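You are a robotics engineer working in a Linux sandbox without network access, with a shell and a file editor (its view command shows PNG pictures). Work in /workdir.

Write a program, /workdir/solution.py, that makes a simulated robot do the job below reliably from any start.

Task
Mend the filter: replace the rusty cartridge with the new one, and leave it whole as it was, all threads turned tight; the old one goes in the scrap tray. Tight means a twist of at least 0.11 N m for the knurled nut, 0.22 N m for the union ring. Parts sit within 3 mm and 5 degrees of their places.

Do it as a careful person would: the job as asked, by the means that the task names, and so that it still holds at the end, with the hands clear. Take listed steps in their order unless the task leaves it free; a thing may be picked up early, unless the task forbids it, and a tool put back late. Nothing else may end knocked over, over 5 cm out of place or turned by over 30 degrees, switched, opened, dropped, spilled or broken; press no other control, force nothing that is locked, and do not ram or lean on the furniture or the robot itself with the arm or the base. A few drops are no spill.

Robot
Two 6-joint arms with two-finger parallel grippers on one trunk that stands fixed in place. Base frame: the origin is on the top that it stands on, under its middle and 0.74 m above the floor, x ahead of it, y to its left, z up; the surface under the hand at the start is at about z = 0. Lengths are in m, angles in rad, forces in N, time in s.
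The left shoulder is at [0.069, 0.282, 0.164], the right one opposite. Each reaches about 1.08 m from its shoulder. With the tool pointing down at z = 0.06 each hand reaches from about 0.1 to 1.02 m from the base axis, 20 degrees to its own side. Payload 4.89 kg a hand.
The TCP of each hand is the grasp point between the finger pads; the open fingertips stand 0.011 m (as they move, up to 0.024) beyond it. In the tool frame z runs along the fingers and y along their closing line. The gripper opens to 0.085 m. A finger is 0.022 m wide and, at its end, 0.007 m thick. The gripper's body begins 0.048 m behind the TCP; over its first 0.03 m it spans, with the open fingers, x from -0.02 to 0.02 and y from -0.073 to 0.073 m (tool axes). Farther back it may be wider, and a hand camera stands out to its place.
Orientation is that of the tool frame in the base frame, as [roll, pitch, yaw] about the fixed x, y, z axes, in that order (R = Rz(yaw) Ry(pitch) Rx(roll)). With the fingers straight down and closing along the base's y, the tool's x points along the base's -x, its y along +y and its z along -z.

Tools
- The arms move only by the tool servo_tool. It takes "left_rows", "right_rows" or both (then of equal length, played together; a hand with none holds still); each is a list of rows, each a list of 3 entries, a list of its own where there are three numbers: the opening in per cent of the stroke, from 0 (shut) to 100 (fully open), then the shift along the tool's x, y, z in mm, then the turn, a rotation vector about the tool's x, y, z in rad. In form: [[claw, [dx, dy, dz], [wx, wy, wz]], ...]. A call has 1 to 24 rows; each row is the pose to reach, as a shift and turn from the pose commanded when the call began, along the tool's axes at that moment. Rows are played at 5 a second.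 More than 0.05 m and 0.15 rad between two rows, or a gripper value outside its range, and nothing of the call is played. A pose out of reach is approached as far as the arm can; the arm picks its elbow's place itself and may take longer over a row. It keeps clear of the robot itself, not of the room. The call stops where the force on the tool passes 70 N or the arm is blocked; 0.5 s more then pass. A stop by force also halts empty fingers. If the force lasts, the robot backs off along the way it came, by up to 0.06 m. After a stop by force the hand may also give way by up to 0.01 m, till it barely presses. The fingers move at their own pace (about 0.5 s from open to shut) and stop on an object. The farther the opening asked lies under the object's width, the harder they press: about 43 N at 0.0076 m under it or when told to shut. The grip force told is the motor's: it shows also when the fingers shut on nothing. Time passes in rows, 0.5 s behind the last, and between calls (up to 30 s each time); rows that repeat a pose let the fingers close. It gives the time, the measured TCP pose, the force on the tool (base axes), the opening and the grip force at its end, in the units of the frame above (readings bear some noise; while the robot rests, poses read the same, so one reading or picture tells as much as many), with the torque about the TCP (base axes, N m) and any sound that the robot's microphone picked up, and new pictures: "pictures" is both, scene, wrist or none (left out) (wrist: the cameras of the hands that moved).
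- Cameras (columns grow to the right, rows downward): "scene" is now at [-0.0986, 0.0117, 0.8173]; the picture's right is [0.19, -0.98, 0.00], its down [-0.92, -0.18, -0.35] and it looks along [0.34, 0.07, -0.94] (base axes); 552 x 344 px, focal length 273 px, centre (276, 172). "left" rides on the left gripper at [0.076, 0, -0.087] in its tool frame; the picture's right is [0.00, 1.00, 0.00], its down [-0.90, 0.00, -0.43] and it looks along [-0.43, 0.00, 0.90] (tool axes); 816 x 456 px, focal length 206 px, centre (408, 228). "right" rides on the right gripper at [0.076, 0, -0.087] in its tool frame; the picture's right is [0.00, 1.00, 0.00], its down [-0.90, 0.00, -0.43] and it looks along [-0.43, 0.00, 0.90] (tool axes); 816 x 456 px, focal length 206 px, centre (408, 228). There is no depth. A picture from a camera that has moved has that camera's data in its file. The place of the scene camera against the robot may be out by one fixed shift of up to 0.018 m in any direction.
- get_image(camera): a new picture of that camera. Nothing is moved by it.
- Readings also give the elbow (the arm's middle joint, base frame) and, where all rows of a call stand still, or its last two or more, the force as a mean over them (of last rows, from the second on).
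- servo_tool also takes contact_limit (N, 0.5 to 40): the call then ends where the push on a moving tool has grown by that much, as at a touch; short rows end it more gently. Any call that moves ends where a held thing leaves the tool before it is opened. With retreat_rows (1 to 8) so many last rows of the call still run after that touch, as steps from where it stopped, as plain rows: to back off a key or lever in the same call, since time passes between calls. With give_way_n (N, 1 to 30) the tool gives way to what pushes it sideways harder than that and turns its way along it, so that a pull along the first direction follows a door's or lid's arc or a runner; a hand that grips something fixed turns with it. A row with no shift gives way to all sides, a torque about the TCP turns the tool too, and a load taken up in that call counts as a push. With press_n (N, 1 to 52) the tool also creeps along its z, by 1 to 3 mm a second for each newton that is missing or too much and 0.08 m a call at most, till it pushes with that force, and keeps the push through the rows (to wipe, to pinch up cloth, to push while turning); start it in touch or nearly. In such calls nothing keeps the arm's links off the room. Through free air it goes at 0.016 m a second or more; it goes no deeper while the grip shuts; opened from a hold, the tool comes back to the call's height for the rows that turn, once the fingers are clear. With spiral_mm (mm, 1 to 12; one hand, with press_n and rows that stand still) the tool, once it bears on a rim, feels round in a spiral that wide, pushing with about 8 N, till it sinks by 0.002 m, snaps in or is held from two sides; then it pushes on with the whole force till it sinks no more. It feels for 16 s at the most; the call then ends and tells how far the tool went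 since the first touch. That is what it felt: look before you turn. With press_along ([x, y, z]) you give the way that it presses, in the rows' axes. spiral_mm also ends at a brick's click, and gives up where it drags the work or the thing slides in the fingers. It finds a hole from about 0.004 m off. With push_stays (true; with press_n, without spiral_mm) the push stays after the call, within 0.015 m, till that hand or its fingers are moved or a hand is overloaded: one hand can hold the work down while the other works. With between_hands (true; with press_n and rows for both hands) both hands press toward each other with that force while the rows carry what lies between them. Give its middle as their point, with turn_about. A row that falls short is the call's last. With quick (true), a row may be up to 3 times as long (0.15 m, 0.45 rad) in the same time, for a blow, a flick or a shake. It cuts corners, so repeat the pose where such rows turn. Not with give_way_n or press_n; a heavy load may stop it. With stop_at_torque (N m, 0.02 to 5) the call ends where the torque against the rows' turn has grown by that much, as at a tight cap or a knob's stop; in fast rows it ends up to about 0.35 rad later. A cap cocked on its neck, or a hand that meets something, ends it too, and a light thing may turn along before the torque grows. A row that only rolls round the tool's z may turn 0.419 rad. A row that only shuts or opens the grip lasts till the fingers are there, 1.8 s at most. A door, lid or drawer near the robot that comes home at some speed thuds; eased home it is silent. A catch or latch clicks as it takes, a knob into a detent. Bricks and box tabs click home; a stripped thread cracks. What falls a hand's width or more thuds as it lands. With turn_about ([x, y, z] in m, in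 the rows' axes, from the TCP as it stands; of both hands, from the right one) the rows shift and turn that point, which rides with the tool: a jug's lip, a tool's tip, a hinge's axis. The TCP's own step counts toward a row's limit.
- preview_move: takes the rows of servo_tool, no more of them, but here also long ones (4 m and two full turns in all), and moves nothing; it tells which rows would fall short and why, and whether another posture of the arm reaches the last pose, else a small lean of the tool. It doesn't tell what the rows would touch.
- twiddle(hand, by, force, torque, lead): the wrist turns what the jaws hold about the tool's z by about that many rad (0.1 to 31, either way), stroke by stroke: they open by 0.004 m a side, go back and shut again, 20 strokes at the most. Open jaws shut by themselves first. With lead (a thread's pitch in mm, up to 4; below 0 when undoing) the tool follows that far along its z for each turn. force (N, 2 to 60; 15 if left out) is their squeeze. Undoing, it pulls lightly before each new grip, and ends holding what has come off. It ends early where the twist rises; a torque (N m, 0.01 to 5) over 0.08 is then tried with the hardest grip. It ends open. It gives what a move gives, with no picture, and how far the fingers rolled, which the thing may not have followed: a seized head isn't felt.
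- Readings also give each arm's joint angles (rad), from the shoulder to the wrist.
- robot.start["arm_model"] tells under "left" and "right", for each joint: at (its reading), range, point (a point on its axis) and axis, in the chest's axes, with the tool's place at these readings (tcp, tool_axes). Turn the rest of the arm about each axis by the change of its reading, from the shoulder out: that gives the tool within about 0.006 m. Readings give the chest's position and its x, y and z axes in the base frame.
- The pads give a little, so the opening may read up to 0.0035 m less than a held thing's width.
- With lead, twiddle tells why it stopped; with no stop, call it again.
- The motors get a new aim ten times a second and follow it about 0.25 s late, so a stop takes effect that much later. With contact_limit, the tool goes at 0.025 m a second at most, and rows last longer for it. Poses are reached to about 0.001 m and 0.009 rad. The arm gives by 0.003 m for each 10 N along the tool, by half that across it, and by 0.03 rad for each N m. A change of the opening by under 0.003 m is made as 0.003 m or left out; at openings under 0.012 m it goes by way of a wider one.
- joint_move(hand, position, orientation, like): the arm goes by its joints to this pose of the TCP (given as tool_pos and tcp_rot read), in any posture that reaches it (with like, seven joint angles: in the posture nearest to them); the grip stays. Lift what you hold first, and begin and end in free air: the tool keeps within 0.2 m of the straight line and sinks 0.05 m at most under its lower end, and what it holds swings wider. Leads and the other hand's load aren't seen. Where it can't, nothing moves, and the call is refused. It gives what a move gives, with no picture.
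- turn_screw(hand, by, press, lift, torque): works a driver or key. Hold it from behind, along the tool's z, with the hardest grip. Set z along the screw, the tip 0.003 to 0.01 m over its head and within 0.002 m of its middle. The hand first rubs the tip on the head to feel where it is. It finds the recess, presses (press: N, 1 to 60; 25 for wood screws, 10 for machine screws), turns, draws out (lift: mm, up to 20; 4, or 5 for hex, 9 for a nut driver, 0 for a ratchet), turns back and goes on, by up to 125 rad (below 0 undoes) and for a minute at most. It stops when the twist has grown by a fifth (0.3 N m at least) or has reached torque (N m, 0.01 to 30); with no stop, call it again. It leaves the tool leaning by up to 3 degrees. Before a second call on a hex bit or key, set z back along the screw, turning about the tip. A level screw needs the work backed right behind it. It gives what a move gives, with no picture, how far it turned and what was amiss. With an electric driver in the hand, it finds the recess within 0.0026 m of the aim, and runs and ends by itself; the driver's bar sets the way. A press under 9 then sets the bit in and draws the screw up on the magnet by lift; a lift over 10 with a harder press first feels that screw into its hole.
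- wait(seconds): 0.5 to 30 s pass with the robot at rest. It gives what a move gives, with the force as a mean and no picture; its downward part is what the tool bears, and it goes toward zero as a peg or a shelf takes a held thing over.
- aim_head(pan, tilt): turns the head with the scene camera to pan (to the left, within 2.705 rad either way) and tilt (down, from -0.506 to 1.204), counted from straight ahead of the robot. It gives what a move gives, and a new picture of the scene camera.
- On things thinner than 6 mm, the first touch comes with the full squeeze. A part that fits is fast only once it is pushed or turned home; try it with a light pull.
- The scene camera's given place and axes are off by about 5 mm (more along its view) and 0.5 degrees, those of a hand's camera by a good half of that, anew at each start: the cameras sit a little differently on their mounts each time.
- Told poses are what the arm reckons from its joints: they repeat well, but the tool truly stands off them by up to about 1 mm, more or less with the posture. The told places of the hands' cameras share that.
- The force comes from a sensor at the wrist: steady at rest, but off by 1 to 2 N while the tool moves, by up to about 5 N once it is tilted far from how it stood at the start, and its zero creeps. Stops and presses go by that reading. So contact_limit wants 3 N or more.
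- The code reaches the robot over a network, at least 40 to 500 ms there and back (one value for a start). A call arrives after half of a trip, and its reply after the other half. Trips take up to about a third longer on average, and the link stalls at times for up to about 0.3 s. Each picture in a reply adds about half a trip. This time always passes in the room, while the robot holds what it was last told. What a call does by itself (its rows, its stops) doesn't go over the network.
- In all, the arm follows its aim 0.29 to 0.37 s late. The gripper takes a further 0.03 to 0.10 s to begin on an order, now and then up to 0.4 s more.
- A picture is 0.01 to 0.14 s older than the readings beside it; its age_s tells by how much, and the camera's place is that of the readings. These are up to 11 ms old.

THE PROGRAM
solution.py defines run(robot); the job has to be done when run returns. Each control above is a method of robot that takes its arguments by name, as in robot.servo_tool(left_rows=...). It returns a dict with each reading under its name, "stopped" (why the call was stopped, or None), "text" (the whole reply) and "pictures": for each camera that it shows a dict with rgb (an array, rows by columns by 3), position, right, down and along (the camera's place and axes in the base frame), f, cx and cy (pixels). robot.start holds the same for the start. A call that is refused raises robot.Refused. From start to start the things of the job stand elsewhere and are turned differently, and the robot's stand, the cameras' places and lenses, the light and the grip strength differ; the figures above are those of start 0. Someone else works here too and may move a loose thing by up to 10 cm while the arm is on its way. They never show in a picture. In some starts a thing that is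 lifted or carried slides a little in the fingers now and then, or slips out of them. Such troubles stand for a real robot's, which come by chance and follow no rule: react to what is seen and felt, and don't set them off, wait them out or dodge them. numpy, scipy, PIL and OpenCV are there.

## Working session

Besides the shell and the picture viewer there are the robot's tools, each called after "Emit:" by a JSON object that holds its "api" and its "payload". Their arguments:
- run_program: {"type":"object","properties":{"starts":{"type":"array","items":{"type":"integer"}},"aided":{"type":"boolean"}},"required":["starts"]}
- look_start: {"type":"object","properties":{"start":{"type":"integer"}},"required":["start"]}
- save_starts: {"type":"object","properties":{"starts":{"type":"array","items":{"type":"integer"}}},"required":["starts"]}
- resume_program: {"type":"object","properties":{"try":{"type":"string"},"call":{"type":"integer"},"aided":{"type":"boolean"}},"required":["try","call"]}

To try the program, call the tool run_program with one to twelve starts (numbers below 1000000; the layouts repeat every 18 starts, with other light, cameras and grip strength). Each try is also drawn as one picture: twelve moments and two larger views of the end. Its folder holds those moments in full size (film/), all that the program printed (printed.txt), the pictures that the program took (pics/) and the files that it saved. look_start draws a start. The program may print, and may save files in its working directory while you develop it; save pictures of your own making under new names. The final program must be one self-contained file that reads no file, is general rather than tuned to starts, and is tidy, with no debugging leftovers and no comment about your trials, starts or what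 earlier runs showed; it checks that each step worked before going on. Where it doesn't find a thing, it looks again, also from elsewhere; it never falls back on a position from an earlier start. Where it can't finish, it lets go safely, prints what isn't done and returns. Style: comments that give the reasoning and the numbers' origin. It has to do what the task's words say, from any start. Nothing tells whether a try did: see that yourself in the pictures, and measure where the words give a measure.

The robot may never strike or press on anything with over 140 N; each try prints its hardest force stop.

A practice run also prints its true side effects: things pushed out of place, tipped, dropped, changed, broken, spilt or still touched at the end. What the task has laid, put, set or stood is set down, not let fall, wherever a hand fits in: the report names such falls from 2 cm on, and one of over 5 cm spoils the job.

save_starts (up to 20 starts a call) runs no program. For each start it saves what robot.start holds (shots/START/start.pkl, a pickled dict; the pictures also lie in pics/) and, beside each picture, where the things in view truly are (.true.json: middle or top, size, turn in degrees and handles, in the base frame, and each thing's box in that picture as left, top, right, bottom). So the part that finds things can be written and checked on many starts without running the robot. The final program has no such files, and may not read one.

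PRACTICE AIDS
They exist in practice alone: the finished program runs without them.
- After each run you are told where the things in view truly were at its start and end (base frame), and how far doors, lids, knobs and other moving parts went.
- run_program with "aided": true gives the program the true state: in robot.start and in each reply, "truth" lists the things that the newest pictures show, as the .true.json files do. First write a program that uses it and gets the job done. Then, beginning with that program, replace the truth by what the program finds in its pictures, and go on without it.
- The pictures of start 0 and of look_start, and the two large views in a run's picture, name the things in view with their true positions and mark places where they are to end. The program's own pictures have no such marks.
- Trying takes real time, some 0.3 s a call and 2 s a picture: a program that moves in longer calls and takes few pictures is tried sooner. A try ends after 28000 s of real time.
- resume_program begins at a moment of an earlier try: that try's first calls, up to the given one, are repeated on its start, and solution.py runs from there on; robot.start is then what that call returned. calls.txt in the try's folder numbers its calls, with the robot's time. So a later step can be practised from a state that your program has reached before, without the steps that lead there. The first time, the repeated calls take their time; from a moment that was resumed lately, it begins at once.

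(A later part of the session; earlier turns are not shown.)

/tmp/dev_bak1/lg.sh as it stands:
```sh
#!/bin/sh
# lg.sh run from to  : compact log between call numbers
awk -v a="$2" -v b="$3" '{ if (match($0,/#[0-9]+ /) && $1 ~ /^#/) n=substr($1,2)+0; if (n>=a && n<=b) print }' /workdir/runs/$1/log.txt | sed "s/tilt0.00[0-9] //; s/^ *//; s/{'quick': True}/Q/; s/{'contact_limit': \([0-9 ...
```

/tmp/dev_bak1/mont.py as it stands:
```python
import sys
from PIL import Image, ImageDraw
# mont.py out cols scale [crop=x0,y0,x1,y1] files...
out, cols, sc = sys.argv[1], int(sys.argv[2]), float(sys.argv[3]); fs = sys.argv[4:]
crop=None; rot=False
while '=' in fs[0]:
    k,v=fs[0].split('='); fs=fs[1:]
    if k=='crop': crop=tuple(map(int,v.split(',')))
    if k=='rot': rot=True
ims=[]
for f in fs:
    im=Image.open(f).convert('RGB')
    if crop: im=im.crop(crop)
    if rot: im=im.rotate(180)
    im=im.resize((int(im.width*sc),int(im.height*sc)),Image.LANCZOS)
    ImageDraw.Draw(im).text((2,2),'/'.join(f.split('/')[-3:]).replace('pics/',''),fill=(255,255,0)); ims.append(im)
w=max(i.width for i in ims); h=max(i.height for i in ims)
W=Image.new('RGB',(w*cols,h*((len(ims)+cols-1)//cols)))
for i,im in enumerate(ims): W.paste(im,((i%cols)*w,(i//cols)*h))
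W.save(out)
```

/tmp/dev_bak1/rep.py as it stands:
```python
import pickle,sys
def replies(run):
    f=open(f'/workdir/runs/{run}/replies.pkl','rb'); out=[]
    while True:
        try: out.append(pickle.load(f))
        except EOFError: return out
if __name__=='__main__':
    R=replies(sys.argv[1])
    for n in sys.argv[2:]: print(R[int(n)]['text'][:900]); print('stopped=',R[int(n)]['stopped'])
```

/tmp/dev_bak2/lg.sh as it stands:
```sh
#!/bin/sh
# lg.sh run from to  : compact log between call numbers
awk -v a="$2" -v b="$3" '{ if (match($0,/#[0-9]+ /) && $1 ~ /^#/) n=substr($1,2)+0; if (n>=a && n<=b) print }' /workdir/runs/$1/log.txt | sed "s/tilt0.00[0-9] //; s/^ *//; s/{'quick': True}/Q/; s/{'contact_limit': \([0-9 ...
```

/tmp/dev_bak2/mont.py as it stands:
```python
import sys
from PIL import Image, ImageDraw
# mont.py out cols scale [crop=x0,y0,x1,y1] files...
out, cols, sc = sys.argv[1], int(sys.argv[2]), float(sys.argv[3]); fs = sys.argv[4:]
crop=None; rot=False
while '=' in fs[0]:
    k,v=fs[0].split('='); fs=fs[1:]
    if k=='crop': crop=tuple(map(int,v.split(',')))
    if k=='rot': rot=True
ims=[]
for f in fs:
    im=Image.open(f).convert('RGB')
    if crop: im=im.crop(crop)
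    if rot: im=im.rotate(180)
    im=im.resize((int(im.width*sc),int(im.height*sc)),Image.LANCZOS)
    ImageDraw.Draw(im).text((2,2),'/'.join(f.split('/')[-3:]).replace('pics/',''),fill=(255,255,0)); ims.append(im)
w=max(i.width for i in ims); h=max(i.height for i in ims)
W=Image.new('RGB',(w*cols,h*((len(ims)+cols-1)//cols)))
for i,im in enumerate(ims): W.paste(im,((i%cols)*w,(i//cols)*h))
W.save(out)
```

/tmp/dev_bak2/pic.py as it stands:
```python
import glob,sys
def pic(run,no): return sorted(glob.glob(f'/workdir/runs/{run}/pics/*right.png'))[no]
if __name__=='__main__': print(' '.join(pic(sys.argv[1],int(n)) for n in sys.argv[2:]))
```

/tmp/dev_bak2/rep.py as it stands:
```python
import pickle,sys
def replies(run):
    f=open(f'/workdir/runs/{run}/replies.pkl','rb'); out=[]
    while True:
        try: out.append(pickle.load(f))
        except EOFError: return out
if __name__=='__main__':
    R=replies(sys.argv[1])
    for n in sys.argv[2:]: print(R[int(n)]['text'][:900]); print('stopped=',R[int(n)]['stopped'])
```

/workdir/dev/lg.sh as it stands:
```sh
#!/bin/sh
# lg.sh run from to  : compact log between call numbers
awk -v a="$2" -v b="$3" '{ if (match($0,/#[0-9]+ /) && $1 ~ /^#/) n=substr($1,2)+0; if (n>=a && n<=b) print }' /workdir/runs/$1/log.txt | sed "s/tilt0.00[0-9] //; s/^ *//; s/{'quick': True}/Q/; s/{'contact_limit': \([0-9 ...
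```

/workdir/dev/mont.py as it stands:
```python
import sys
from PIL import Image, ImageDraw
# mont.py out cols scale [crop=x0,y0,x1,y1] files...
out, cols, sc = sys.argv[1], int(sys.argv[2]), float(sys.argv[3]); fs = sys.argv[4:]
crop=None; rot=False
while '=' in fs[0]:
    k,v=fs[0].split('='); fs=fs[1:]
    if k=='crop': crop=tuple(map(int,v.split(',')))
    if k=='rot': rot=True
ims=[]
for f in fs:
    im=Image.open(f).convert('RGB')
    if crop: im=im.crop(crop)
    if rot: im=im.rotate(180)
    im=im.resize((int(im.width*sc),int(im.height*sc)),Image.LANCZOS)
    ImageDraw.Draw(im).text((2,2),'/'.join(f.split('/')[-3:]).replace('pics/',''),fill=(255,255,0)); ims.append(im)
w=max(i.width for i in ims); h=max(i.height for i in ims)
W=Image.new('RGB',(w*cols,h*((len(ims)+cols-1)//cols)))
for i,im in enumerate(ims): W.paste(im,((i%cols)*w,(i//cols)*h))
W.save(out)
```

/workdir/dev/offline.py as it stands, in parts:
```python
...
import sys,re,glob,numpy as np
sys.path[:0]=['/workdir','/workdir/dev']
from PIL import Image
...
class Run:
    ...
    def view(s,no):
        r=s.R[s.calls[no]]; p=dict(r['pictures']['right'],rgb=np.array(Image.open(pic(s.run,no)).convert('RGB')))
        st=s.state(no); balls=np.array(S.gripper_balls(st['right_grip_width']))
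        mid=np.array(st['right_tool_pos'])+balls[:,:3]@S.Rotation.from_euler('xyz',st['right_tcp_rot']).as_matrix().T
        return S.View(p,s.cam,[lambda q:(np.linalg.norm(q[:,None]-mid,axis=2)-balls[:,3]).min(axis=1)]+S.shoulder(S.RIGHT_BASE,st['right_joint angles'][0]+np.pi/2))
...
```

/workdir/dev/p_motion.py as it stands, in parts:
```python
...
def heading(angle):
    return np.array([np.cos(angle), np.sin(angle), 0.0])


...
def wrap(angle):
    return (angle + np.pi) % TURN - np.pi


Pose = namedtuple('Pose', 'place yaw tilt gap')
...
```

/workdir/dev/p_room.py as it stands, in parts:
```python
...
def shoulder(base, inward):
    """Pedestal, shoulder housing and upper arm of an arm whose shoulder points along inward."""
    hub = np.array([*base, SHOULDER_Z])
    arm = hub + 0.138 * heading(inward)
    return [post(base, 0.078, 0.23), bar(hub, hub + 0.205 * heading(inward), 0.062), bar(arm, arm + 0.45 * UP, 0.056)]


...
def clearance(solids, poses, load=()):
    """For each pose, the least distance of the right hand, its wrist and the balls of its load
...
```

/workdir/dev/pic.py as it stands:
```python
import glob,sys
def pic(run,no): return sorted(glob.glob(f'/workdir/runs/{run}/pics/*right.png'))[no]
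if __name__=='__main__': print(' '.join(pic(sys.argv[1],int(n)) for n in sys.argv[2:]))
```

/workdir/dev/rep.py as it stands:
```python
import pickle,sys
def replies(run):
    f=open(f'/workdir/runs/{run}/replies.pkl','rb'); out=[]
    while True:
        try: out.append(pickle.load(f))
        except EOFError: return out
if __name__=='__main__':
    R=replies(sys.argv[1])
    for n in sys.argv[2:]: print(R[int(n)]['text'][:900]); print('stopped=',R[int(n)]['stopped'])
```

Emit:
{"api": "run_program", "payload": {"starts": [0,1,2,3,4,5,6,7,8,9,10,11], "aided": true}}

```text
start 0: the program ran to its end; ended at 399 s after 211 calls; force stops 0; side effects: none; picture: runs/017_start0/film.png
truly, at the start (base frame, m): new cartridge middle [0.227, -0.025, 0.038], turned -11.0 degrees; end disc middle [0.19, 0.15, 0.15], turned -90.0 degrees; filter bowl middle [0.19, 0.15, 0.122], turned -90.0 degrees; knurled nut middle [0.19, 0.15, 0.161], turned -90.0 degrees; union ring middle [0.19, 0.15, 0.065], turned -90.0 degrees; rusty cartridge middle [0.19, 0.15, 0.109], turned -90.0 degrees; scrap tray top [0.21, -0.18, 0.004], turned -90.0 degrees; leaflet middle [0.436, 0.163, 0.133], turned -87.0 degrees
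truly, at the end (base frame, m): new cartridge middle [0.21, -0.02, 0.038], turned 67.0 degrees; end disc middle [0.19, 0.15, 0.15], turned -90.0 degrees; filter bowl middle [0.19, 0.15, 0.122], turned -90.0 degrees; knurled nut middle [0.19, 0.15, 0.161], turned -90.0 degrees; union ring middle [0.19, 0.15, 0.065], turned -90.0 degrees; rusty cartridge middle [0.19, 0.15, 0.109], turned -90.0 degrees; scrap tray top [0.21, -0.18, 0.004], turned -90.0 degrees; scrap tray middle [0.21, -0.18, 0.013], turned -90.0 degrees; leaflet middle [0.44, 0.164, 0.133], turned -86.0 degrees
#26 new fell [247 27 15] tilt 90 -> 60s 8] tilt 0 
#61 new fell [289 79 15] tilt 90 -> 60s  tilt 180 
#96 new fell [242 -56 15] tilt 90 -> 66s 8] tilt 0 
#137 new fell [205 -14 38] tilt 0 -> 16s 8] tilt 0 
#151 new fell [324 51 15] tilt 90 -> 120s 8] tilt 0 
end #211 t=399

start 1: the program ran to its end; ended at 315 s after 189 calls; force stops 0; side effects: none; picture: runs/017_start1/film.png
truly, at the start (base frame, m): new cartridge middle [0.139, -0.001, 0.038], turned -95.0 degrees; end disc middle [0.19, 0.15, 0.15], turned -90.0 degrees; filter bowl middle [0.19, 0.15, 0.122], turned -90.0 degrees; knurled nut middle [0.19, 0.15, 0.161], turned -90.0 degrees; union ring middle [0.19, 0.15, 0.065], turned -90.0 degrees; rusty cartridge middle [0.19, 0.15, 0.109], turned -90.0 degrees; scrap tray top [0.259, 0.018, 0.004], turned 23.0 degrees; leaflet middle [0.497, 0.169, 0.133], turned -88.0 degrees; scrap tray middle [0.259, 0.018, 0.013], turned 23.0 degrees
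truly, at the end (base frame, m): new cartridge middle [0.31, 0.2, 0.038], turned -144.0 degrees; end disc middle [0.19, 0.15, 0.15], turned -90.0 degrees; filter bowl middle [0.19, 0.15, 0.122], turned -90.0 degrees; knurled nut middle [0.19, 0.15, 0.161], turned -90.0 degrees; union ring middle [0.19, 0.15, 0.065], turned -90.0 degrees; rusty cartridge middle [0.19, 0.15, 0.109], turned -90.0 degrees; scrap tray top [0.259, 0.018, 0.004], turned 23.0 degrees; leaflet middle [0.497, 0.169, 0.133], turned -88.0 degrees; scrap tray middle [0.259, 0.018, 0.013], turned 23.0 degrees
#27 new fell [118 111 20] tilt 99 -> 99s  tilt 180 
#86 new fell [304 154 15] tilt 90 -> 54s  tilt 180 
#121 new fell [296 248 15] tilt 90 -> 107s 8] tilt 0 
end #189 t=315

start 2: the program ran to its end; ended at 316 s after 209 calls; force stops 0; side effects: none; picture: runs/017_start2/film.png
truly, at the start (base frame, m): new cartridge middle [0.285, 0.224, 0.038], turned -146.0 degrees; end disc middle [0.19, 0.15, 0.15], turned -90.0 degrees; filter bowl middle [0.19, 0.15, 0.122], turned -90.0 degrees; knurled nut middle [0.19, 0.15, 0.161], turned -90.0 degrees; union ring middle [0.19, 0.15, 0.065], turned -90.0 degrees; rusty cartridge middle [0.19, 0.15, 0.109], turned -90.0 degrees; scrap tray top [0.166, -0.11, 0.004], turned -48.0 degrees; leaflet middle [0.494, 0.088, 0.133], turned -87.0 degrees
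truly, at the end (base frame, m): new cartridge middle [0.29, 0.02, 0.038], turned 174.0 degrees; end disc middle [0.19, 0.15, 0.15], turned -90.0 degrees; filter bowl middle [0.19, 0.15, 0.122], turned -90.0 degrees; knurled nut middle [0.19, 0.15, 0.161], turned -90.0 degrees; union ring middle [0.19, 0.15, 0.065], turned -90.0 degrees; rusty cartridge middle [0.19, 0.15, 0.109], turned -90.0 degrees; scrap tray top [0.166, -0.11, 0.004], turned -48.0 degrees; leaflet middle [0.494, 0.088, 0.133], turned -87.0 degrees; scrap tray middle [0.166, -0.11, 0.013], turned -48.0 degrees
#22 new fell [305 171 15] tilt 90 -> 57s 8] tilt 0 
#58 new fell [337 41 15] tilt 90 -> 77s  tilt 180 
#110 new fell [281 102 15] tilt 90 -> 82s  tilt 180 
#167 new fell [262 -19 15] tilt 90 -> 50s 8] tilt 0 
end #209 t=316

start 3: the program ran to its end; ended at 361 s after 221 calls; force stops 0; side effects: none; picture: runs/017_start3/film.png
truly, at the start (base frame, m): new cartridge middle [0.277, -0.047, 0.038], turned -71.0 degrees; end disc middle [0.19, 0.15, 0.15], turned -90.0 degrees; filter bowl middle [0.19, 0.15, 0.122], turned -90.0 degrees; knurled nut middle [0.19, 0.15, 0.161], turned -90.0 degrees; union ring middle [0.19, 0.15, 0.065], turned -90.0 degrees; rusty cartridge middle [0.19, 0.15, 0.109], turned -90.0 degrees; scrap tray top [0.21, -0.18, 0.004], turned -90.0 degrees; leaflet middle [0.409, 0.264, 0.133], turned -109.0 degrees
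truly, at the end (base frame, m): new cartridge middle [0.19, 0.0, 0.038], turned -75.0 degrees; end disc middle [0.19, 0.15, 0.15], turned -90.0 degrees; filter bowl middle [0.19, 0.15, 0.122], turned -90.0 degrees; knurled nut middle [0.19, 0.15, 0.161], turned -90.0 degrees; union ring middle [0.19, 0.15, 0.065], turned -90.0 degrees; rusty cartridge middle [0.19, 0.15, 0.109], turned -90.0 degrees; scrap tray top [0.21, -0.18, 0.004], turned -90.0 degrees; scrap tray middle [0.21, -0.18, 0.013], turned -90.0 degrees; leaflet middle [0.409, 0.264, 0.133], turned -109.0 degrees
#23 new fell [306 -96 15] tilt 90 -> 57s 8] tilt 0 
#59 new fell [179 3 38] tilt 0 -> 12s 8] tilt 0 
#72 new fell [230 22 15] tilt 90 -> 55s  tilt 180 
#108 new fell [79 62 15] tilt 90 -> 55s 8] tilt 0 
#145 new fell [154 50 15] tilt 90 -> 119s 8] tilt 1 ['#179 the fingers did not close on the new cartridge.']
end #221 t=361

start 4: the program ran to its end; ended at 253 s after 138 calls; force stops 0; side effects: none; picture: runs/017_start4/film.png
truly, at the start (base frame, m): new cartridge middle [0.257, 0.015, 0.038], turned -138.0 degrees; end disc middle [0.19, 0.1, 0.15], turned -90.0 degrees; filter bowl middle [0.19, 0.1, 0.122], turned -90.0 degrees; knurled nut middle [0.19, 0.1, 0.161], turned -90.0 degrees; union ring middle [0.19, 0.1, 0.065], turned -90.0 degrees; rusty cartridge middle [0.19, 0.1, 0.109], turned -90.0 degrees; scrap tray top [0.137, -0.104, 0.004], turned 2.0 degrees; leaflet middle [0.412, 0.178, 0.133], turned -85.0 degrees
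truly, at the end (base frame, m): new cartridge middle [0.241, -0.131, 0.015], turned 54.0 degrees; end disc middle [0.19, 0.1, 0.15], turned -90.0 degrees; filter bowl middle [0.273, 0.064, 0.028], turned -108.0 degrees; knurled nut middle [0.19, 0.1, 0.161], turned -90.0 degrees; union ring middle [0.259, 0.073, 0.029], turned -122.0 degrees; rusty cartridge middle [0.19, 0.1, 0.109], turned -90.0 degrees; scrap tray top [0.137, -0.104, 0.004], turned 2.0 degrees; leaflet middle [0.412, 0.178, 0.133], turned -85.0 degrees; scrap tray middle [0.137, -0.104, 0.013], turned 2.0 degrees
#138 STUCK too many setbacks [273 64 28] tilt 98 ring [259 73 29] 90 ['#124 the arm was stopped (out of reach).', '#126 the arm was stopped (out of reach).', '#128 the arm was stopped (out of reach).', '#130 the arm was stopped (out of reach).', '#132 the arm was stopped (out of reach).', '#134 the arm was stopped (out of reach).', '#136 the arm was stopped (out of reach).', '#138 the arm was stopped (out of reach).']
end #138 t=252

start 5: the program ran to its end; ended at 576 s after 304 calls; force stops 0; side effects: none; picture: runs/017_start5/film.png
truly, at the start (base frame, m): new cartridge middle [0.054, -0.092, 0.038], turned 110.0 degrees; end disc middle [0.19, 0.05, 0.15], turned -90.0 degrees; filter bowl middle [0.19, 0.05, 0.122], turned -90.0 degrees; knurled nut middle [0.19, 0.05, 0.161], turned -90.0 degrees; union ring middle [0.19, 0.05, 0.065], turned -90.0 degrees; rusty cartridge middle [0.19, 0.05, 0.109], turned -90.0 degrees; scrap tray top [0.21, -0.28, 0.004], turned -90.0 degrees; leaflet middle [0.505, 0.078, 0.133], turned -75.0 degrees
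truly, at the end (base frame, m): new cartridge middle [0.054, -0.092, 0.038], turned 110.0 degrees; end disc middle [0.19, 0.05, 0.15], turned -90.0 degrees; filter bowl middle [0.268, -0.035, 0.029], turned 38.0 degrees; knurled nut middle [0.19, 0.05, 0.161], turned -90.0 degrees; union ring middle [0.266, -0.032, 0.029], turned -139.0 degrees; rusty cartridge middle [0.19, 0.05, 0.109], turned -90.0 degrees; scrap tray top [0.21, -0.28, 0.004], turned -90.0 degrees; leaflet middle [0.505, 0.078, 0.133], turned -75.0 degrees; scrap tray middle [0.21, -0.28, 0.013], turned -90.0 degrees
#98 bowl fell [315 -52 25] tilt 95 ring [273 -31 29] 90 -> 68s  -82 9] 0 
#304 STUCK too many setbacks [268 -35 29] tilt 97 ring [266 -32 29] 90 ['#154 the fingers did not close on the bowl.', '#190 the fingers did not close on the bowl.', '#210 the bowl has slipped from the fingers.', '#229 the fingers did not close on the bowl.', '#248 the fingers did not close on the bowl.', '#266 the bowl has slipped from the fingers.', '#285 the fingers did not close on the bowl.', '#304 the fingers did not close on the bowl.']
end #304 t=576

start 6: the program ran to its end; ended at 550 s after 317 calls; force stops 0; side effects: none; picture: runs/017_start6/film.png
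truly, at the start (base frame, m): new cartridge middle [0.196, -0.003, 0.038], turned -21.0 degrees; end disc middle [0.19, 0.15, 0.15], turned -90.0 degrees; filter bowl middle [0.19, 0.15, 0.122], turned -90.0 degrees; knurled nut middle [0.19, 0.15, 0.161], turned -90.0 degrees; union ring middle [0.19, 0.15, 0.065], turned -90.0 degrees; rusty cartridge middle [0.19, 0.15, 0.109], turned -90.0 degrees; scrap tray top [0.165, -0.129, 0.004], turned 158.0 degrees; leaflet middle [0.479, 0.144, 0.133], turned -71.0 degrees
truly, at the end (base frame, m): new cartridge middle [0.196, -0.003, 0.038], turned -21.0 degrees; end disc middle [0.19, 0.15, 0.15], turned -90.0 degrees; filter bowl middle [0.31, 0.019, 0.056], turned -114.0 degrees; knurled nut middle [0.19, 0.15, 0.161], turned -90.0 degrees; union ring middle [0.311, 0.019, 0.009], turned -59.0 degrees; rusty cartridge middle [0.19, 0.15, 0.109], turned -90.0 degrees; scrap tray top [0.165, -0.129, 0.004], turned 158.0 degrees; leaflet middle [0.479, 0.144, 0.133], turned -71.0 degrees; scrap tray middle [0.165, -0.129, 0.013], turned 158.0 degrees
#146 bowl fell [191 150 122] tilt 0 ring [190 150 71] 0 -> 62s 1 20 9] 0 
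#182 bowl fell [311 20 56] tilt 0 ring [312 20 9] 0 -> 14s 2 20 9] 0 
#196 bowl fell [313 24 56] tilt 0 ring [313 24 9] 0 -> 14s 3 24 9] 0 
#210 bowl fell [295 44 56] tilt 0 ring [296 44 9] 0 -> 14s 6 44 9] 0 
#224 bowl fell [288 59 28] tilt 98 ring [280 65 29] 90 -> 146s 3 23 9] 0 ['#240 the fingers did not close on the bowl.', '#257 the fingers did not close on the bowl.']
end #317 t=550

start 7: the program ran to its end; ended at 617 s after 343 calls; force stops 0; side effects: none; picture: runs/017_start7/film.png
truly, at the start (base frame, m): new cartridge middle [0.121, 0.226, 0.038], turned -33.0 degrees; end disc middle [0.09, 0.15, 0.15], turned -90.0 degrees; filter bowl middle [0.09, 0.15, 0.122], turned -90.0 degrees; knurled nut middle [0.09, 0.15, 0.161], turned -90.0 degrees; union ring middle [0.09, 0.15, 0.065], turned -90.0 degrees; rusty cartridge middle [0.09, 0.15, 0.109], turned -90.0 degrees; scrap tray top [0.153, -0.035, 0.004], turned -167.0 degrees; leaflet middle [0.397, 0.116, 0.133], turned -90.0 degrees
truly, at the end (base frame, m): new cartridge middle [0.121, 0.226, 0.038], turned -33.0 degrees; end disc middle [0.09, 0.15, 0.15], turned -90.0 degrees; filter bowl middle [0.211, 0.139, 0.056], turned -91.0 degrees; knurled nut middle [0.09, 0.15, 0.161], turned -1.0 degrees; union ring middle [0.211, 0.139, 0.009], turned -55.0 degrees; rusty cartridge middle [0.09, 0.15, 0.109], turned -90.0 degrees; scrap tray top [0.153, -0.035, 0.004], turned -167.0 degrees; scrap tray middle [0.153, -0.035, 0.013], turned -167.0 degrees; leaflet middle [0.397, 0.116, 0.133], turned -90.0 degrees
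flipped 198 [260 -168 6] tilt 180 
installed 343 [90 150 161] tilt 0 ['#231 the knurled nut does not take the thread.']
end #343 t=617

start 8: the program ran to its end; ended at 305 s after 152 calls; force stops 0; side effects: sf nut on the floor; picture: runs/017_start8/film.png
truly, at the start (base frame, m): new cartridge middle [0.292, 0.163, 0.038], turned 134.0 degrees; end disc middle [0.19, 0.15, 0.15], turned -90.0 degrees; filter bowl middle [0.19, 0.15, 0.122], turned -90.0 degrees; knurled nut middle [0.19, 0.15, 0.161], turned -90.0 degrees; union ring middle [0.19, 0.15, 0.065], turned -90.0 degrees; rusty cartridge middle [0.19, 0.15, 0.109], turned -90.0 degrees; scrap tray top [0.21, -0.18, 0.004], turned -90.0 degrees; leaflet middle [0.48, 0.231, 0.133], turned -88.0 degrees
truly, at the end (base frame, m): new cartridge middle [0.292, 0.163, 0.038], turned 134.0 degrees; end disc middle [0.19, 0.15, 0.151], turned -90.0 degrees; filter bowl middle [0.27, -0.001, 0.056], turned -85.0 degrees; union ring middle [0.27, -0.001, 0.009], turned -29.0 degrees; rusty cartridge middle [0.19, 0.15, 0.109], turned -90.0 degrees; scrap tray top [0.21, -0.18, 0.004], turned -90.0 degrees; leaflet middle [0.48, 0.231, 0.133], turned -88.0 degrees
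#152 STUCK the knurled nut is nowhere to be seen [-1498 -2146 -728] tilt 90 
end #152 t=305

start 9: the program ran to its end; ended at 631 s after 357 calls; force stops 0; side effects: none; picture: runs/017_start9/film.png
truly, at the start (base frame, m): new cartridge middle [0.256, 0.18, 0.038], turned 127.0 degrees; end disc middle [0.19, 0.15, 0.15], turned -90.0 degrees; filter bowl middle [0.19, 0.15, 0.122], turned -90.0 degrees; knurled nut middle [0.19, 0.15, 0.161], turned -90.0 degrees; union ring middle [0.19, 0.15, 0.065], turned -90.0 degrees; rusty cartridge middle [0.19, 0.15, 0.109], turned -90.0 degrees; scrap tray top [0.21, -0.18, 0.004], turned -90.0 degrees; leaflet middle [0.488, 0.229, 0.133], turned -98.0 degrees
truly, at the end (base frame, m): new cartridge middle [0.256, 0.18, 0.038], turned 127.0 degrees; end disc middle [0.37, -0.08, 0.005], turned -77.0 degrees; filter bowl middle [0.27, 0.0, 0.056], turned -85.0 degrees; knurled nut middle [0.17, 0.019, 0.006], turned -61.0 degrees; union ring middle [0.27, 0.0, 0.009], turned -52.0 degrees; rusty cartridge middle [0.19, 0.15, 0.109], turned -90.0 degrees; scrap tray top [0.21, -0.18, 0.004], turned -90.0 degrees; scrap tray middle [0.21, -0.18, 0.013], turned -90.0 degrees; leaflet middle [0.488, 0.229, 0.133], turned -98.0 degrees
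#183 disc fell [319 -10 5] tilt 0 -> 60s 5] tilt 0 
#223 disc fell [251 82 5] tilt 0 -> 19s 5] tilt 0 
#239 disc fell [297 118 5] tilt 180 -> 20s  tilt 180 
#255 disc fell [298 119 5] tilt 180 -> 24s  tilt 180 
#275 disc fell [254 106 5] tilt 180 -> 21s  tilt 180 
#293 disc fell [256 109 5] tilt 180 -> 66s  tilt 180 
#337 disc fell [336 -76 5] tilt 0 -> 20s 5] tilt 0 
end #357 t=630

start 10: the program ran to its end; ended at 709 s after 342 calls; force stops 3, the hardest at 70 N; side effects: none; picture: runs/017_start10/film.png
truly, at the start (base frame, m): new cartridge middle [0.118, 0.159, 0.038], turned -134.0 degrees; end disc middle [0.19, 0.15, 0.15], turned -90.0 degrees; filter bowl middle [0.19, 0.15, 0.122], turned -90.0 degrees; knurled nut middle [0.19, 0.15, 0.161], turned -90.0 degrees; union ring middle [0.19, 0.15, 0.065], turned -90.0 degrees; rusty cartridge middle [0.19, 0.15, 0.109], turned -90.0 degrees; scrap tray top [0.21, -0.18, 0.004], turned -90.0 degrees; leaflet middle [0.453, 0.218, 0.133], turned -93.0 degrees
truly, at the end (base frame, m): new cartridge middle [0.118, 0.159, 0.038], turned -134.0 degrees; end disc middle [0.369, -0.08, 0.005], turned -90.0 degrees; filter bowl middle [0.254, -0.005, 0.056], turned -75.0 degrees; knurled nut middle [0.159, 0.022, 0.006], turned 22.0 degrees; union ring middle [0.254, -0.005, 0.009], turned -19.0 degrees; rusty cartridge middle [0.29, 0.16, 0.038], turned 7.0 degrees; scrap tray top [0.21, -0.18, 0.004], turned -90.0 degrees; leaflet middle [0.453, 0.218, 0.133], turned -93.0 degrees; scrap tray middle [0.21, -0.18, 0.013], turned -90.0 degrees
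#165 rusty fell [185 29 15] tilt 90 -> 338s  tilt 180 ['#193 the fingers did not close on the rusty cartridge.', '#223 the arm was stopped (stopped in row 2 (right hand):', '#252 the fingers did not close on the rusty cartridge.']
end #342 t=708

start 11: the program ran to its end; ended at 467 s after 224 calls; force stops 0; side effects: sf spent is still touched; picture: runs/017_start11/film.png
truly, at the start (base frame, m): new cartridge middle [0.067, -0.095, 0.038], turned -63.0 degrees; end disc middle [0.19, 0.05, 0.15], turned -90.0 degrees; filter bowl middle [0.19, 0.05, 0.122], turned -90.0 degrees; knurled nut middle [0.19, 0.05, 0.161], turned -90.0 degrees; union ring middle [0.19, 0.05, 0.065], turned -90.0 degrees; rusty cartridge middle [0.19, 0.05, 0.109], turned -90.0 degrees; scrap tray top [0.21, -0.28, 0.004], turned -90.0 degrees; leaflet middle [0.441, -0.028, 0.133], turned -74.0 degrees
truly, at the end (base frame, m): new cartridge middle [0.067, -0.095, 0.038], turned -63.0 degrees; end disc middle [0.151, -0.08, 0.005], turned -150.0 degrees; filter bowl middle [0.25, -0.099, 0.056], turned -89.0 degrees; knurled nut middle [0.23, 0.18, 0.006], turned -73.0 degrees; union ring middle [0.25, -0.099, 0.009], turned -42.0 degrees; rusty cartridge middle [0.1, 0.115, 0.428], turned 139.0 degrees; scrap tray top [0.21, -0.28, 0.004], turned -90.0 degrees
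#157 rusty fell [213 -274 42] tilt 0 -> 27s 2] tilt 0 
#174 rusty fell [213 -273 42] tilt 0 -> 31s 2] tilt 0 
#224 STUCK too many setbacks [100 115 428] tilt 0 ['#216 the arm was stopped (out of reach).', '#218 the arm was stopped (out of reach).', '#219 the arm was stopped (out of reach).', '#220 the arm was stopped (out of reach).', '#221 the arm was stopped (out of reach).', '#222 the arm was stopped (out of reach).', '#223 the arm was stopped (out of reach).', '#224 the arm was stopped (out of reach).']
end #224 t=467
```

```bash
cd /workdir && dev/lg.sh 017_start4 108 128 170; echo; dev/lg.sh 017_start11 205 220 170; python dev/rep.py 017_start4 124 | grep -i "reach\|joint angles"; python dev/rep.py 017_start11 216 218 219| grep -i "reach\|right_joint"
```

```text
#108 t208.4 r2  p[189.7 100.6 321.0] yaw1.641 w47.7/0 F[0.3 -0.1 -0.2] Tz0.000 
#109 t209.3 r1  p[189.7 100.6 320.9] yaw1.651 w47.7/0 F[0.2 0.3 0.4] Tz-0.010 
#110 t210.3 r1  p[189.7 100.6 320.9] yaw1.651 w47.7/0 F[0.1 0.4 -0.1] Tz0.000 
take_stock()
#111 t211.6 r3 Q p[189.4 101.1 240.1] yaw1.573 w60.8/0 F[-0.3 0.4 0.8] Tz0.030 
#112 picture 12
locate(new cartridge, view, near=[250.0 13.4 37.5], least=0.8000) -> 0.0000 cpu0.6
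on_filter(knurled nut, view12) -> True 
score 1.00
on_filter(bowl, view12) -> False 
score 0.07
locate(bowl, view12, least=0.5000) -> 1.3075 cpu0.8
= bowl [259.0 72.7 29.4] 1.31 LYING [-0.87 0.50 0.00] err [0.0 -0.3 0.4] (truth#112 tilt 90)
locate(new cartridge, view12, least=0.5000) -> 0.0000 cpu2.8
#113 t218.8 r10 Q p[239.5 -80.1 339.9] yaw-0.006 w60.8/0 F[-0.4 1.1 -0.4] Tz-0.010 
#114 picture 13
locate(new cartridge, view, near=[250.0 13.4 37.5], least=0.8000) -> 0.0000 
locate(new cartridge, view13, least=0.5000) -> 0.8216 cpu2.9
= new cartridge [241.5 -131.9 15.0] 0.82 LYING [-0.87 0.50 0.00] err [0.5 -0.9 0.0] (truth#114 tilt 90)
fetch(bowl)
stand_clear(bowl)
fold_left_arm(0.4000)
#115 t224.0 r5 Q p[259.1 73.0 220.1] yaw-1.422 w60.8/0 F[0.0 0.3 0.4] Tz0.020 
#116 picture 14
#117 t226.1 r6 Q p[259.4 73.2 219.7] yaw0.152 w60.8/0 F[0.0 0.3 0.3] Tz0.030 
#118 picture 15
#119 t228.3 r6 Q p[259.2 72.1 219.4] yaw1.723 w60.8/0 F[-0.1 0.8 0.4] Tz0.020 
#120 picture 16
#121 t230.4 r6 Q p[259.2 72.9 220.2] yaw-2.994 w60.8/0 F[-0.3 0.3 0.5] Tz0.020 
#122 picture 17
locate(bowl, view14, view15, view16, view17, near=[259.0 72.7 29.4], least=0.3000) -> 1.0921 cpu1.7
= bowl [258.4 73.3 29.4] 1.09 LYING [-0.87 0.50 0.00] err [-0.6 0.3 0.4] (truth#122 tilt 90)
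leaning_grip(bowl) -> (([194.1 110.4 34.2],-0.5236,0.7854,0.0660),-0.7854,0) 
#123 t236.5 r17 Q p[194.1 110.9 114.0] yaw-0.527 tilt0.789 w66.9/0 F[-0.6 2.1 0.9] Tz-0.120 
#124 t237.4 r8 CL5 p[194.0 110.8 113.1] yaw-0.527 tilt0.787 w66.9/0 F[-0.5 2.0 0.6] Tz-0.100 
!! Setback the arm was stopped (out of reach)
>> Setback: the arm was stopped (out of reach).
recover()
#125 t238.7 r2  p[194.0 110.8 113.1] yaw-0.527 tilt0.787 w85.1/0 F[-0.6 1.8 0.7] Tz-0.040 
#126 t240.1 r3  p[178.8 119.1 167.6] yaw-0.525 tilt0.787 w85.1/0 F[-0.3 2.2 0.5] Tz-0.160 
!! Setback the arm was stopped (out of reach)
>> Setback: the arm was stopped (out of reach).
recover()
#127 t241.2 r2  p[178.9 119.1 167.5] yaw-0.527 tilt0.787 w85.1/0 F[-0.3 2.1 0.4] Tz-0.190 
#128 t242.2 r3  p[178.9 119.1 167.5] yaw-0.525 tilt0.787 w85.1/0 F[-0.4 1.9 0.3] Tz-0.140 
!! Setback the arm was stopped (out of reach)
>> Setback: the arm was stopped (out of reach).
recover()

#205 picture 36
#206 t438.3 r6 Q p[265.5 -160.6 219.8] yaw-0.297 w60.7/0 F[-0.2 0.0 -0.1] Tz0.020 
#207 picture 37
#208 t440.5 r6 Q p[265.5 -160.5 219.6] yaw1.273 w60.7/0 F[-0.2 0.1 -0.4] Tz0.010 
#209 picture 38
#210 t442.6 r6 Q p[265.4 -160.5 220.0] yaw2.843 w60.7/0 F[-0.1 0.2 -0.2] Tz-0.020 
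#211 picture 39
locate(rusty cartridge, view36, view37, view38, view39, near=[265.4 -160.5 15.0], least=0.3000) -> 0.8025 cpu0.9
= rusty cartridge [265.5 -161.4 15.0] 0.80 LYING [-0.87 0.50 0.00] err [-0.5 -1.4 0.0] (truth#211 tilt 90)
leaning_grip(rusty cartridge) -> (([270.7 -164.4 26.4],2.6180,0.7854,0.0517),-0.7854,0) 
#212 t446.0 r3 Q p[269.8 -163.7 105.7] yaw2.620 tilt0.787 w51.6/0 F[-0.7 -0.6 -1.4] Tz-0.080 
#213 t450.0 r8 CL5 p[270.5 -163.8 26.1] yaw2.620 tilt0.787 w51.6/0 F[-1.0 -0.7 -1.4] Tz-0.090 
#214 t451.1 r2  p[270.5 -163.9 26.1] yaw2.620 tilt0.787 w29.3/26 F[-1.3 -0.9 -0.9] Tz-0.110 
#215 t452.3 r2  p[270.4 -164.0 66.5] yaw2.618 tilt0.787 w29.3/27 F[-0.9 -0.7 -2.5] Tz-0.100 
free_spot(rusty cartridge) -> [90.0 120.0 0.0] 
#216 t457.8 r24 Q p[90.1 119.7 211.8] yaw2.706 tilt0.784 w29.3/26 F[1.5 1.1 2.3] Tz-0.160 
!! Setback the arm was stopped (out of reach)
>> Setback: the arm was stopped (out of reach).
recover()
#217 t458.8 r1  p[90.3 119.5 242.5] yaw2.705 tilt0.782 w29.3/26 F[1.6 0.7 2.3] Tz-0.120 
set_aside(rusty cartridge)
free_spot(rusty cartridge) -> [90.0 120.0 0.0] 
#218 t461.2 r22 Q p[89.9 119.9 433.8] yaw2.707 tilt0.784 w29.3/26 F[1.2 1.0 2.3] Tz-0.150 
!! Setback the arm was stopped (out of reach)
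>> Setback: the arm was stopped (out of reach).
recover()
#219 t462.2 r1  p[89.8 120.0 433.7] yaw2.707 tilt0.784 w29.3/27 F[1.2 0.9 2.0] Tz-0.140 
!! Setback the arm was stopped (out of reach)
>> Setback: the arm was stopped (out of reach).
recover()
#220 t463.1 r1  p[89.8 120.0 433.7] yaw2.707 tilt0.784 w29.3/27 F[1.3 0.8 2.0] Tz-0.140 
!! Setback the arm was stopped (out of reach)
>> Setback: the arm was stopped (out of reach).
recover()
left_joint angles: [-0.401, 0.054, 0.0, 0.59, 0.649, 1.571, -0.003]
right_joint angles: [1.375, 0.463, 0.0, 1.733, 1.881, 2.306, 2.023]
right hand out of reach, approached as far as the arm can: row 1 (row 1: the arm would meet the other arm; short by 0.009 m and 0.0 rad)
right_joint angles: [1.555, 0.363, 0.0, 1.574, 1.552, 2.271, -1.009]
right hand out of reach, approached as far as the arm can: row 22 (row 22: the arm would meet the other arm; short by 0.027 m and 0.0 rad)
right_joint angles: [1.557, 0.318, 0.0, 1.059, 0.99, 2.271, -1.007]
right hand out of reach, approached as far as the arm can: row 6 (row 6: the arm would meet the other arm; short by 0.016 m and 0.0 rad)
right_joint angles: [1.557, 0.318, 0.0, 1.059, 0.991, 2.271, -1.007]
right hand out of reach, approached as far as the arm can: row 1 (row 1: the arm would meet the other arm; short by 0.03 m and 0.0 rad)
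```

```bash
cd /workdir && cat > /tmp/t3.py <<'E'
import sys,re,glob,os; sys.path.insert(0,'/workdir/dev')
from offline import *
np.set_printoptions(precision=3,suppress=True)
seen=set()
for d in sorted(glob.glob('/workdir/runs/01[4-9]_*')):
    run=os.path.basename(d)
    if not os.path.exists(d+'/replies.pkl'): continue
    for n,r in enumerate(replies(run)):
        m=re.search(r'out of reach.*',r['text'])
        if m and 'right_tool_pos' in r:
            R=S.Rotation.from_euler('xyz',r['right_tcp_rot']).as_matrix(); p=np.array(r['right_tool_pos'])
            yaw=np.arctan2(-R[0,1],R[1,1]); tilt=np.arctan2(R[:,2]@S.heading(yaw),-R[2,2]); q=r['right_joint angles']; yaw=q[0]+S.wrap(yaw-q[0])
            key=(run,*np.round(p,2))
            if key in seen: continue
            seen.add(key)
            L=S.shoulder(S.LEFT_BASE,-r['left_joint angles'][0]-np.pi/2); pose=[S.Pose(p,yaw,tilt,r['right_grip_width'])]
            print(run,n,p,f'{yaw:.2f} {tilt:.2f} left',[round(1000*S.clearance([s],pose)[0]) for s in L],'trunk',[round(1000*S.clearance([s],pose)[0]) for s in S.TRUNK],m[0][48:140])
E
python /tmp/t3.py; dev/lg.sh 017_start10 186 226 160 | grep -v "picture"
```

```text
015_start15 114 [0.382 0.351 0.299] 1.58 0.00 left [-7, -7, -7] trunk [-7, -7, -7] row 10 (row 10: joint 3 at its end (1 is at the shoulder); short by 0.011 m and 0.0 rad)
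016_start38 180 [0.319 0.242 0.066] 0.26 0.79 left [107, 15, 20] trunk [132, 81, 105] row 3 (row 3: the arm would meet the other arm; short by 0.01 m and 0.0 rad)
016_start38 196 [0.321 0.242 0.064] 0.26 0.79 left [108, 16, 22] trunk [131, 81, 106] row 3 (row 3: the arm would meet the other arm; short by 0.008 m and 0.0 rad)
016_start38 249 [0.3   0.237 0.25 ] 0.26 0.62 left [152, 91, 27] trunk [233, 233, 141] row 2 (row 2: the arm would meet the other arm; short by 0.0 m and 0.105 rad)
017_start11 216 [0.09  0.12  0.212] 2.71 -0.78 left [144, 25, 22] trunk [164, 107, 32] row 22 (row 22: the arm would meet the other arm; short by 0.027 m and 0.0 rad)
017_start11 218 [0.09  0.12  0.434] 2.71 -0.78 left [105, 105, 22] trunk [105, 105, 34] row 6 (row 6: the arm would meet the other arm; short by 0.016 m and 0.0 rad)
017_start4 124 [0.194 0.111 0.113] -0.53 0.79 left [90, 11, 0] trunk [128, 72, 51] row 1 (row 1: the arm would meet the other arm; short by 0.009 m and 0.0 rad)
017_start4 126 [0.179 0.119 0.168] -0.53 0.79 left [112, 11, 5] trunk [158, 95, 57] row 3 (row 3: the arm would meet the other arm; short by 0.008 m and 0.0 rad)
#187 t402.3 r6 Q p[183.6 27.7 220.2] yaw1.800 w60.3/0 F[0.2 0.0 -0.1] Tz0.010 
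locate(knurled nut, view, near=[146.0 19.7 6.0], least=0.8000) -> 0.0000 
#189 t404.8 r6 Q p[183.6 27.9 220.2] yaw-2.919 w60.3/0 F[0.0 0.0 0.2] Tz0.020 
locate(rusty cartridge, view30, view31, view32, view33, near=[183.8 28.0 15.0], least=0.3000) -> 0.8606 cpu1.0
= rusty cartridge [184.7 29.3 15.0] 0.86 LYING [-0.26 0.97 0.00] err [-0.3 0.3 0.0] (truth#190 tilt 90)
leaning_grip(rusty cartridge) -> (([183.1 35.2 26.4],1.8326,-0.7854,0.0517),0.7854,0) 
#191 t408.3 r6 Q p[183.2 34.6 106.4] yaw1.831 tilt0.787 w52.4/0 F[2.4 1.6 1.3] Tz-0.250 
#192 t410.9 r8 CL5 p[182.2 35.2 70.8] yaw1.844 tilt0.771 w52.4/0 F[1.1 1.0 2.2] Tz-0.160 STOP5 changed by as much as was asked; the commanded pose now lies on t
#193 t412.1 r2  p[182.8 34.3 72.1] yaw1.845 tilt0.782 w19.2/0 F[-1.8 -2.4 3.5] Tz0.180 
!! Setback the fingers did not close on the rusty cartridge
>> Setback: the fingers did not close on the rusty cartridge.
recover()
#194 t414.2 r2  p[183.0 34.5 71.9] yaw1.847 tilt0.783 w85.3/0 F[2.2 1.7 0.9] Tz-0.260 
#195 t415.8 r3  p[178.6 55.9 133.8] yaw1.831 tilt0.801 w85.3/0 F[2.2 1.8 0.7] Tz-0.270 
#196 t417.4 r4  p[176.6 54.8 249.8] yaw1.844 tilt0.782 w85.3/0 F[2.3 1.9 0.7] Tz-0.270 
#197 t419.4 r6  p[176.7 54.3 249.6] yaw1.847 w85.3/0 F[-0.4 0.4 0.3] Tz0.020 
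take_stock()
#198 t420.9 r3 Q p[190.0 149.7 239.7] yaw1.569 w60.3/0 F[0.3 0.0 0.2] Tz0.020 
locate(bowl, view34, least=0.5000) -> 0.9773 
= bowl [255.9 -8.6 9.0] 0.98  err [1.9 -3.6 0.0] (truth#199 tilt 0)
locate(rusty cartridge, view34, least=0.5000) -> 0.7625 cpu1.0
= rusty cartridge [183.7 28.0 15.0] 0.76 LYING [-0.26 0.97 0.00] err [-1.3 -1.0 0.0] (truth#199 tilt 90)
locate(new cartridge, view34, least=0.5000) -> 0.8384 cpu2.3
= new cartridge [116.8 159.1 37.5] 0.84  err [-1.2 0.1 -0.5] (truth#199 tilt 0)
locate(end disc, view34, least=0.5000) -> 0.5465 cpu1.2
= end disc [263.3 16.6 17.0] 0.55 LYING [0.50 0.87 0.00] err [-105.7 96.6 12.0] (truth#199 tilt 0)
locate(knurled nut, view34, least=0.5000) -> 0.0000 cpu1.4
#200 t430.1 r10 Q p[239.9 -79.8 339.7] yaw0.002 w60.3/0 F[-0.1 0.7 0.3] Tz0.010 
locate(end disc, view35, least=0.5465) -> 1.0000 
= end disc [370.7 -80.0 4.5] 1.00  err [1.7 -0.0 -0.5] (truth#201 tilt 0)
locate(knurled nut, view35, least=0.5000) -> 0.0000 cpu1.1
#202 t433.7 r6 Q p[240.2 140.0 339.9] yaw0.002 w60.3/0 F[-0.1 0.2 0.1] Tz0.000 
locate(knurled nut, view36, least=0.5000) -> 0.0000 cpu1.0
#204 t438.1 r11 Q p[160.1 100.1 340.2] yaw-3.137 w60.3/0 F[0.4 0.4 0.4] Tz0.020 
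locate(knurled nut, view, near=[146.0 19.7 6.0], least=0.8000) -> 0.0000 cpu0.5
locate(knurled nut, view37, least=0.5000) -> 0.0000 cpu0.9
#206 t442.1 r7 Q p[159.2 -149.5 338.9] yaw3.137 w60.3/0 F[-0.1 0.4 -0.1] Tz0.010 
locate(knurled nut, view38, least=0.5000) -> 0.0000 cpu1.0
#208 t446.5 r11 Q p[400.6 -199.9 340.3] yaw-0.002 w60.3/0 F[-0.5 0.6 0.2] Tz0.010 
locate(knurled nut, view39, least=0.5000) -> 0.0000 cpu1.2
#210 t450.0 r6 Q p[360.1 0.4 339.6] yaw1.568 w60.3/0 F[0.3 0.2 0.1] Tz0.000 
locate(knurled nut, view40, least=0.5000) -> 0.8602 
= knurled nut [144.4 20.7 6.0] 0.86  err [-4.6 1.7 0.0] (truth#211 tilt 0)
fetch(rusty cartridge)
stand_clear(rusty cartridge)
fold_left_arm(1.2000)
#212 t453.8 r10 Q p[183.4 28.0 219.9] yaw-1.353 w60.3/0 F[0.3 0.2 0.2] Tz0.010 
#214 t456.2 r6 Q p[183.5 28.0 219.8] yaw0.222 w60.3/0 F[0.0 0.2 0.0] Tz0.010 
#216 t458.5 r6 Q p[183.5 28.0 220.1] yaw1.792 w60.3/0 F[0.0 0.1 -0.1] Tz0.010 
locate(knurled nut, view, near=[144.4 20.7 6.0], least=0.8000) -> 0.0000 
#218 t461.0 r6 Q p[183.9 27.9 220.1] yaw-2.919 w60.3/0 F[-0.4 0.3 0.3] Tz0.000 
locate(rusty cartridge, view41, view42, view43, view44, near=[183.7 28.0 15.0], least=0.3000) -> 0.8608 cpu0.9
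= rusty cartridge [184.8 29.3 15.0] 0.86 LYING [-0.26 0.97 0.00] err [-0.2 0.3 0.0] (truth#219 tilt 90)
leaning_grip(rusty cartridge) -> (([183.2 35.1 26.4],-1.3090,0.7854,0.0517),-0.7854,0) 
#220 t468.1 r24 Q p[183.6 34.5 138.9] yaw-1.307 tilt0.789 w52.4/0 F[2.7 1.9 1.2] Tz-0.280 
#221 t469.1 r1 Q p[183.1 35.5 106.2] yaw-1.307 tilt0.787 w52.4/0 F[1.9 1.6 1.1] Tz-0.210 
#222 t472.6 r8 CL5 p[183.3 35.3 47.7] yaw-1.291 tilt0.766 w52.4/0 F[2.4 1.8 0.8] Tz-0.270 STOP7 passed its limit at 70 N (the readings are from after the stop);
#223 t474.3 r2  p[181.8 35.9 51.6] yaw-1.283 tilt0.782 w15.3/0 F[2.2 2.3 2.0] Tz-0.250 STOP2 passed its limit at 70 N (the readings are from after the stop); th
!! Setback the arm was stopped (STOP2 passed its limit at 70 N (the readings are from after the stop); the commanded pose is now the measured one)
>> Setback: the arm was stopped (STOP2 passed its limit at 70 N (the readings are from after the stop); the commanded pose is now the measured one).
recover()
#224 t475.9 r2  p[182.1 35.7 51.3] yaw-1.284 tilt0.787 w85.3/0 F[2.2 1.8 0.9] Tz-0.280 
#225 t477.4 r3  p[175.8 54.8 114.3] yaw-1.284 tilt0.785 w85.3/0 F[2.3 1.6 0.5] Tz-0.280 
#226 t479.2 r5  p[176.2 55.7 250.2] yaw-1.290 tilt0.787 w85.3/0 F[2.2 2.0 0.8] Tz-0.270 
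```

```bash
cd /workdir && grep -h "locate(bowl, view[0-9]*, view" -A2 runs/017_start[456]/log.txt | sed 's/^ *//' | cut -c1-150 | head -24; python dev/mont.py m0.png 4 2 crop=308,110,508,290 $(python dev/pic.py 017_start4 14 15 16 17)
```

```text
locate(bowl, view14, view15, view16, view17, near=[259.0 72.7 29.4], least=0.3000) -> 1.0921 cpu1.7
= bowl [258.4 73.3 29.4] 1.09 LYING [-0.87 0.50 0.00] err [-0.6 0.3 0.4] (truth#122 tilt 90)
leaning_grip(bowl) -> (([194.1 110.4 34.2],-0.5236,0.7854,0.0660),-0.7854,0) 
--
locate(bowl, view17, view18, view19, view20, near=[273.3 -29.7 29.4], least=0.3000) -> 1.2290 cpu1.0
= bowl [273.3 -29.7 29.4] 1.23 LYING [0.87 -0.50 -0.00] err [0.3 1.3 0.4] (truth#119 tilt 90)
leaning_grip(bowl) -> (([337.6 -66.8 34.2],2.6180,0.7854,0.0660),-0.7854,0) 
--
locate(bowl, view25, view26, view27, view28, near=[328.3 54.3 29.4], least=0.3000) -> 1.0709 cpu0.9
= bowl [327.2 53.9 29.4] 1.07 LYING [-0.71 0.71 0.00] err [0.2 0.9 0.4] (truth#151 tilt 90)
leaning_grip(bowl) -> (([279.9 101.1 35.7],2.3562,0.3927,0.0660),0.3927,1) 
--
locate(bowl, view30, view31, view32, view33, near=[327.9 52.4 29.4], least=0.3000) -> 1.0961 cpu1.0
= bowl [327.3 52.2 29.4] 1.10 LYING [0.71 -0.71 -0.00] err [0.3 1.2 0.4] (truth#168 tilt 90)
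leaning_grip(bowl) -> (([376.4 3.2 36.2],-0.7854,0.0000,0.0660),0.0000,1) 
--
locate(bowl, view34, view35, view36, view37, near=[278.1 -45.5 29.4], least=0.3000) -> 1.1933 cpu0.8
= bowl [266.5 -30.5 29.4] 1.19 LYING [-0.71 0.71 0.00] err [0.5 1.5 0.4] (truth#187 tilt 90)
leaning_grip(bowl) -> (([219.2 16.8 35.7],2.3562,0.3927,0.0660),0.3927,1) 
--
locate(bowl, view40, view41, view42, view43, near=[266.1 -29.9 29.4], least=0.3000) -> 1.0942 cpu1.1
= bowl [266.1 -30.1 29.4] 1.09 LYING [-0.71 0.71 0.00] err [0.1 1.9 0.4] (truth#206 tilt 90)
leaning_grip(bowl) -> (([220.4 15.5 34.2],-0.7854,-0.7854,0.0660),-0.7854,-1) 
--
```

```bash
cd /workdir && python dev/mont.py m0.png 4 2 crop=308,110,508,290 $(python dev/pic.py 017_start4 14 15 16 17) $(python dev/pic.py 017_start5 17 18 19 20 34 35 36 37)
```

```text
(no output)
```

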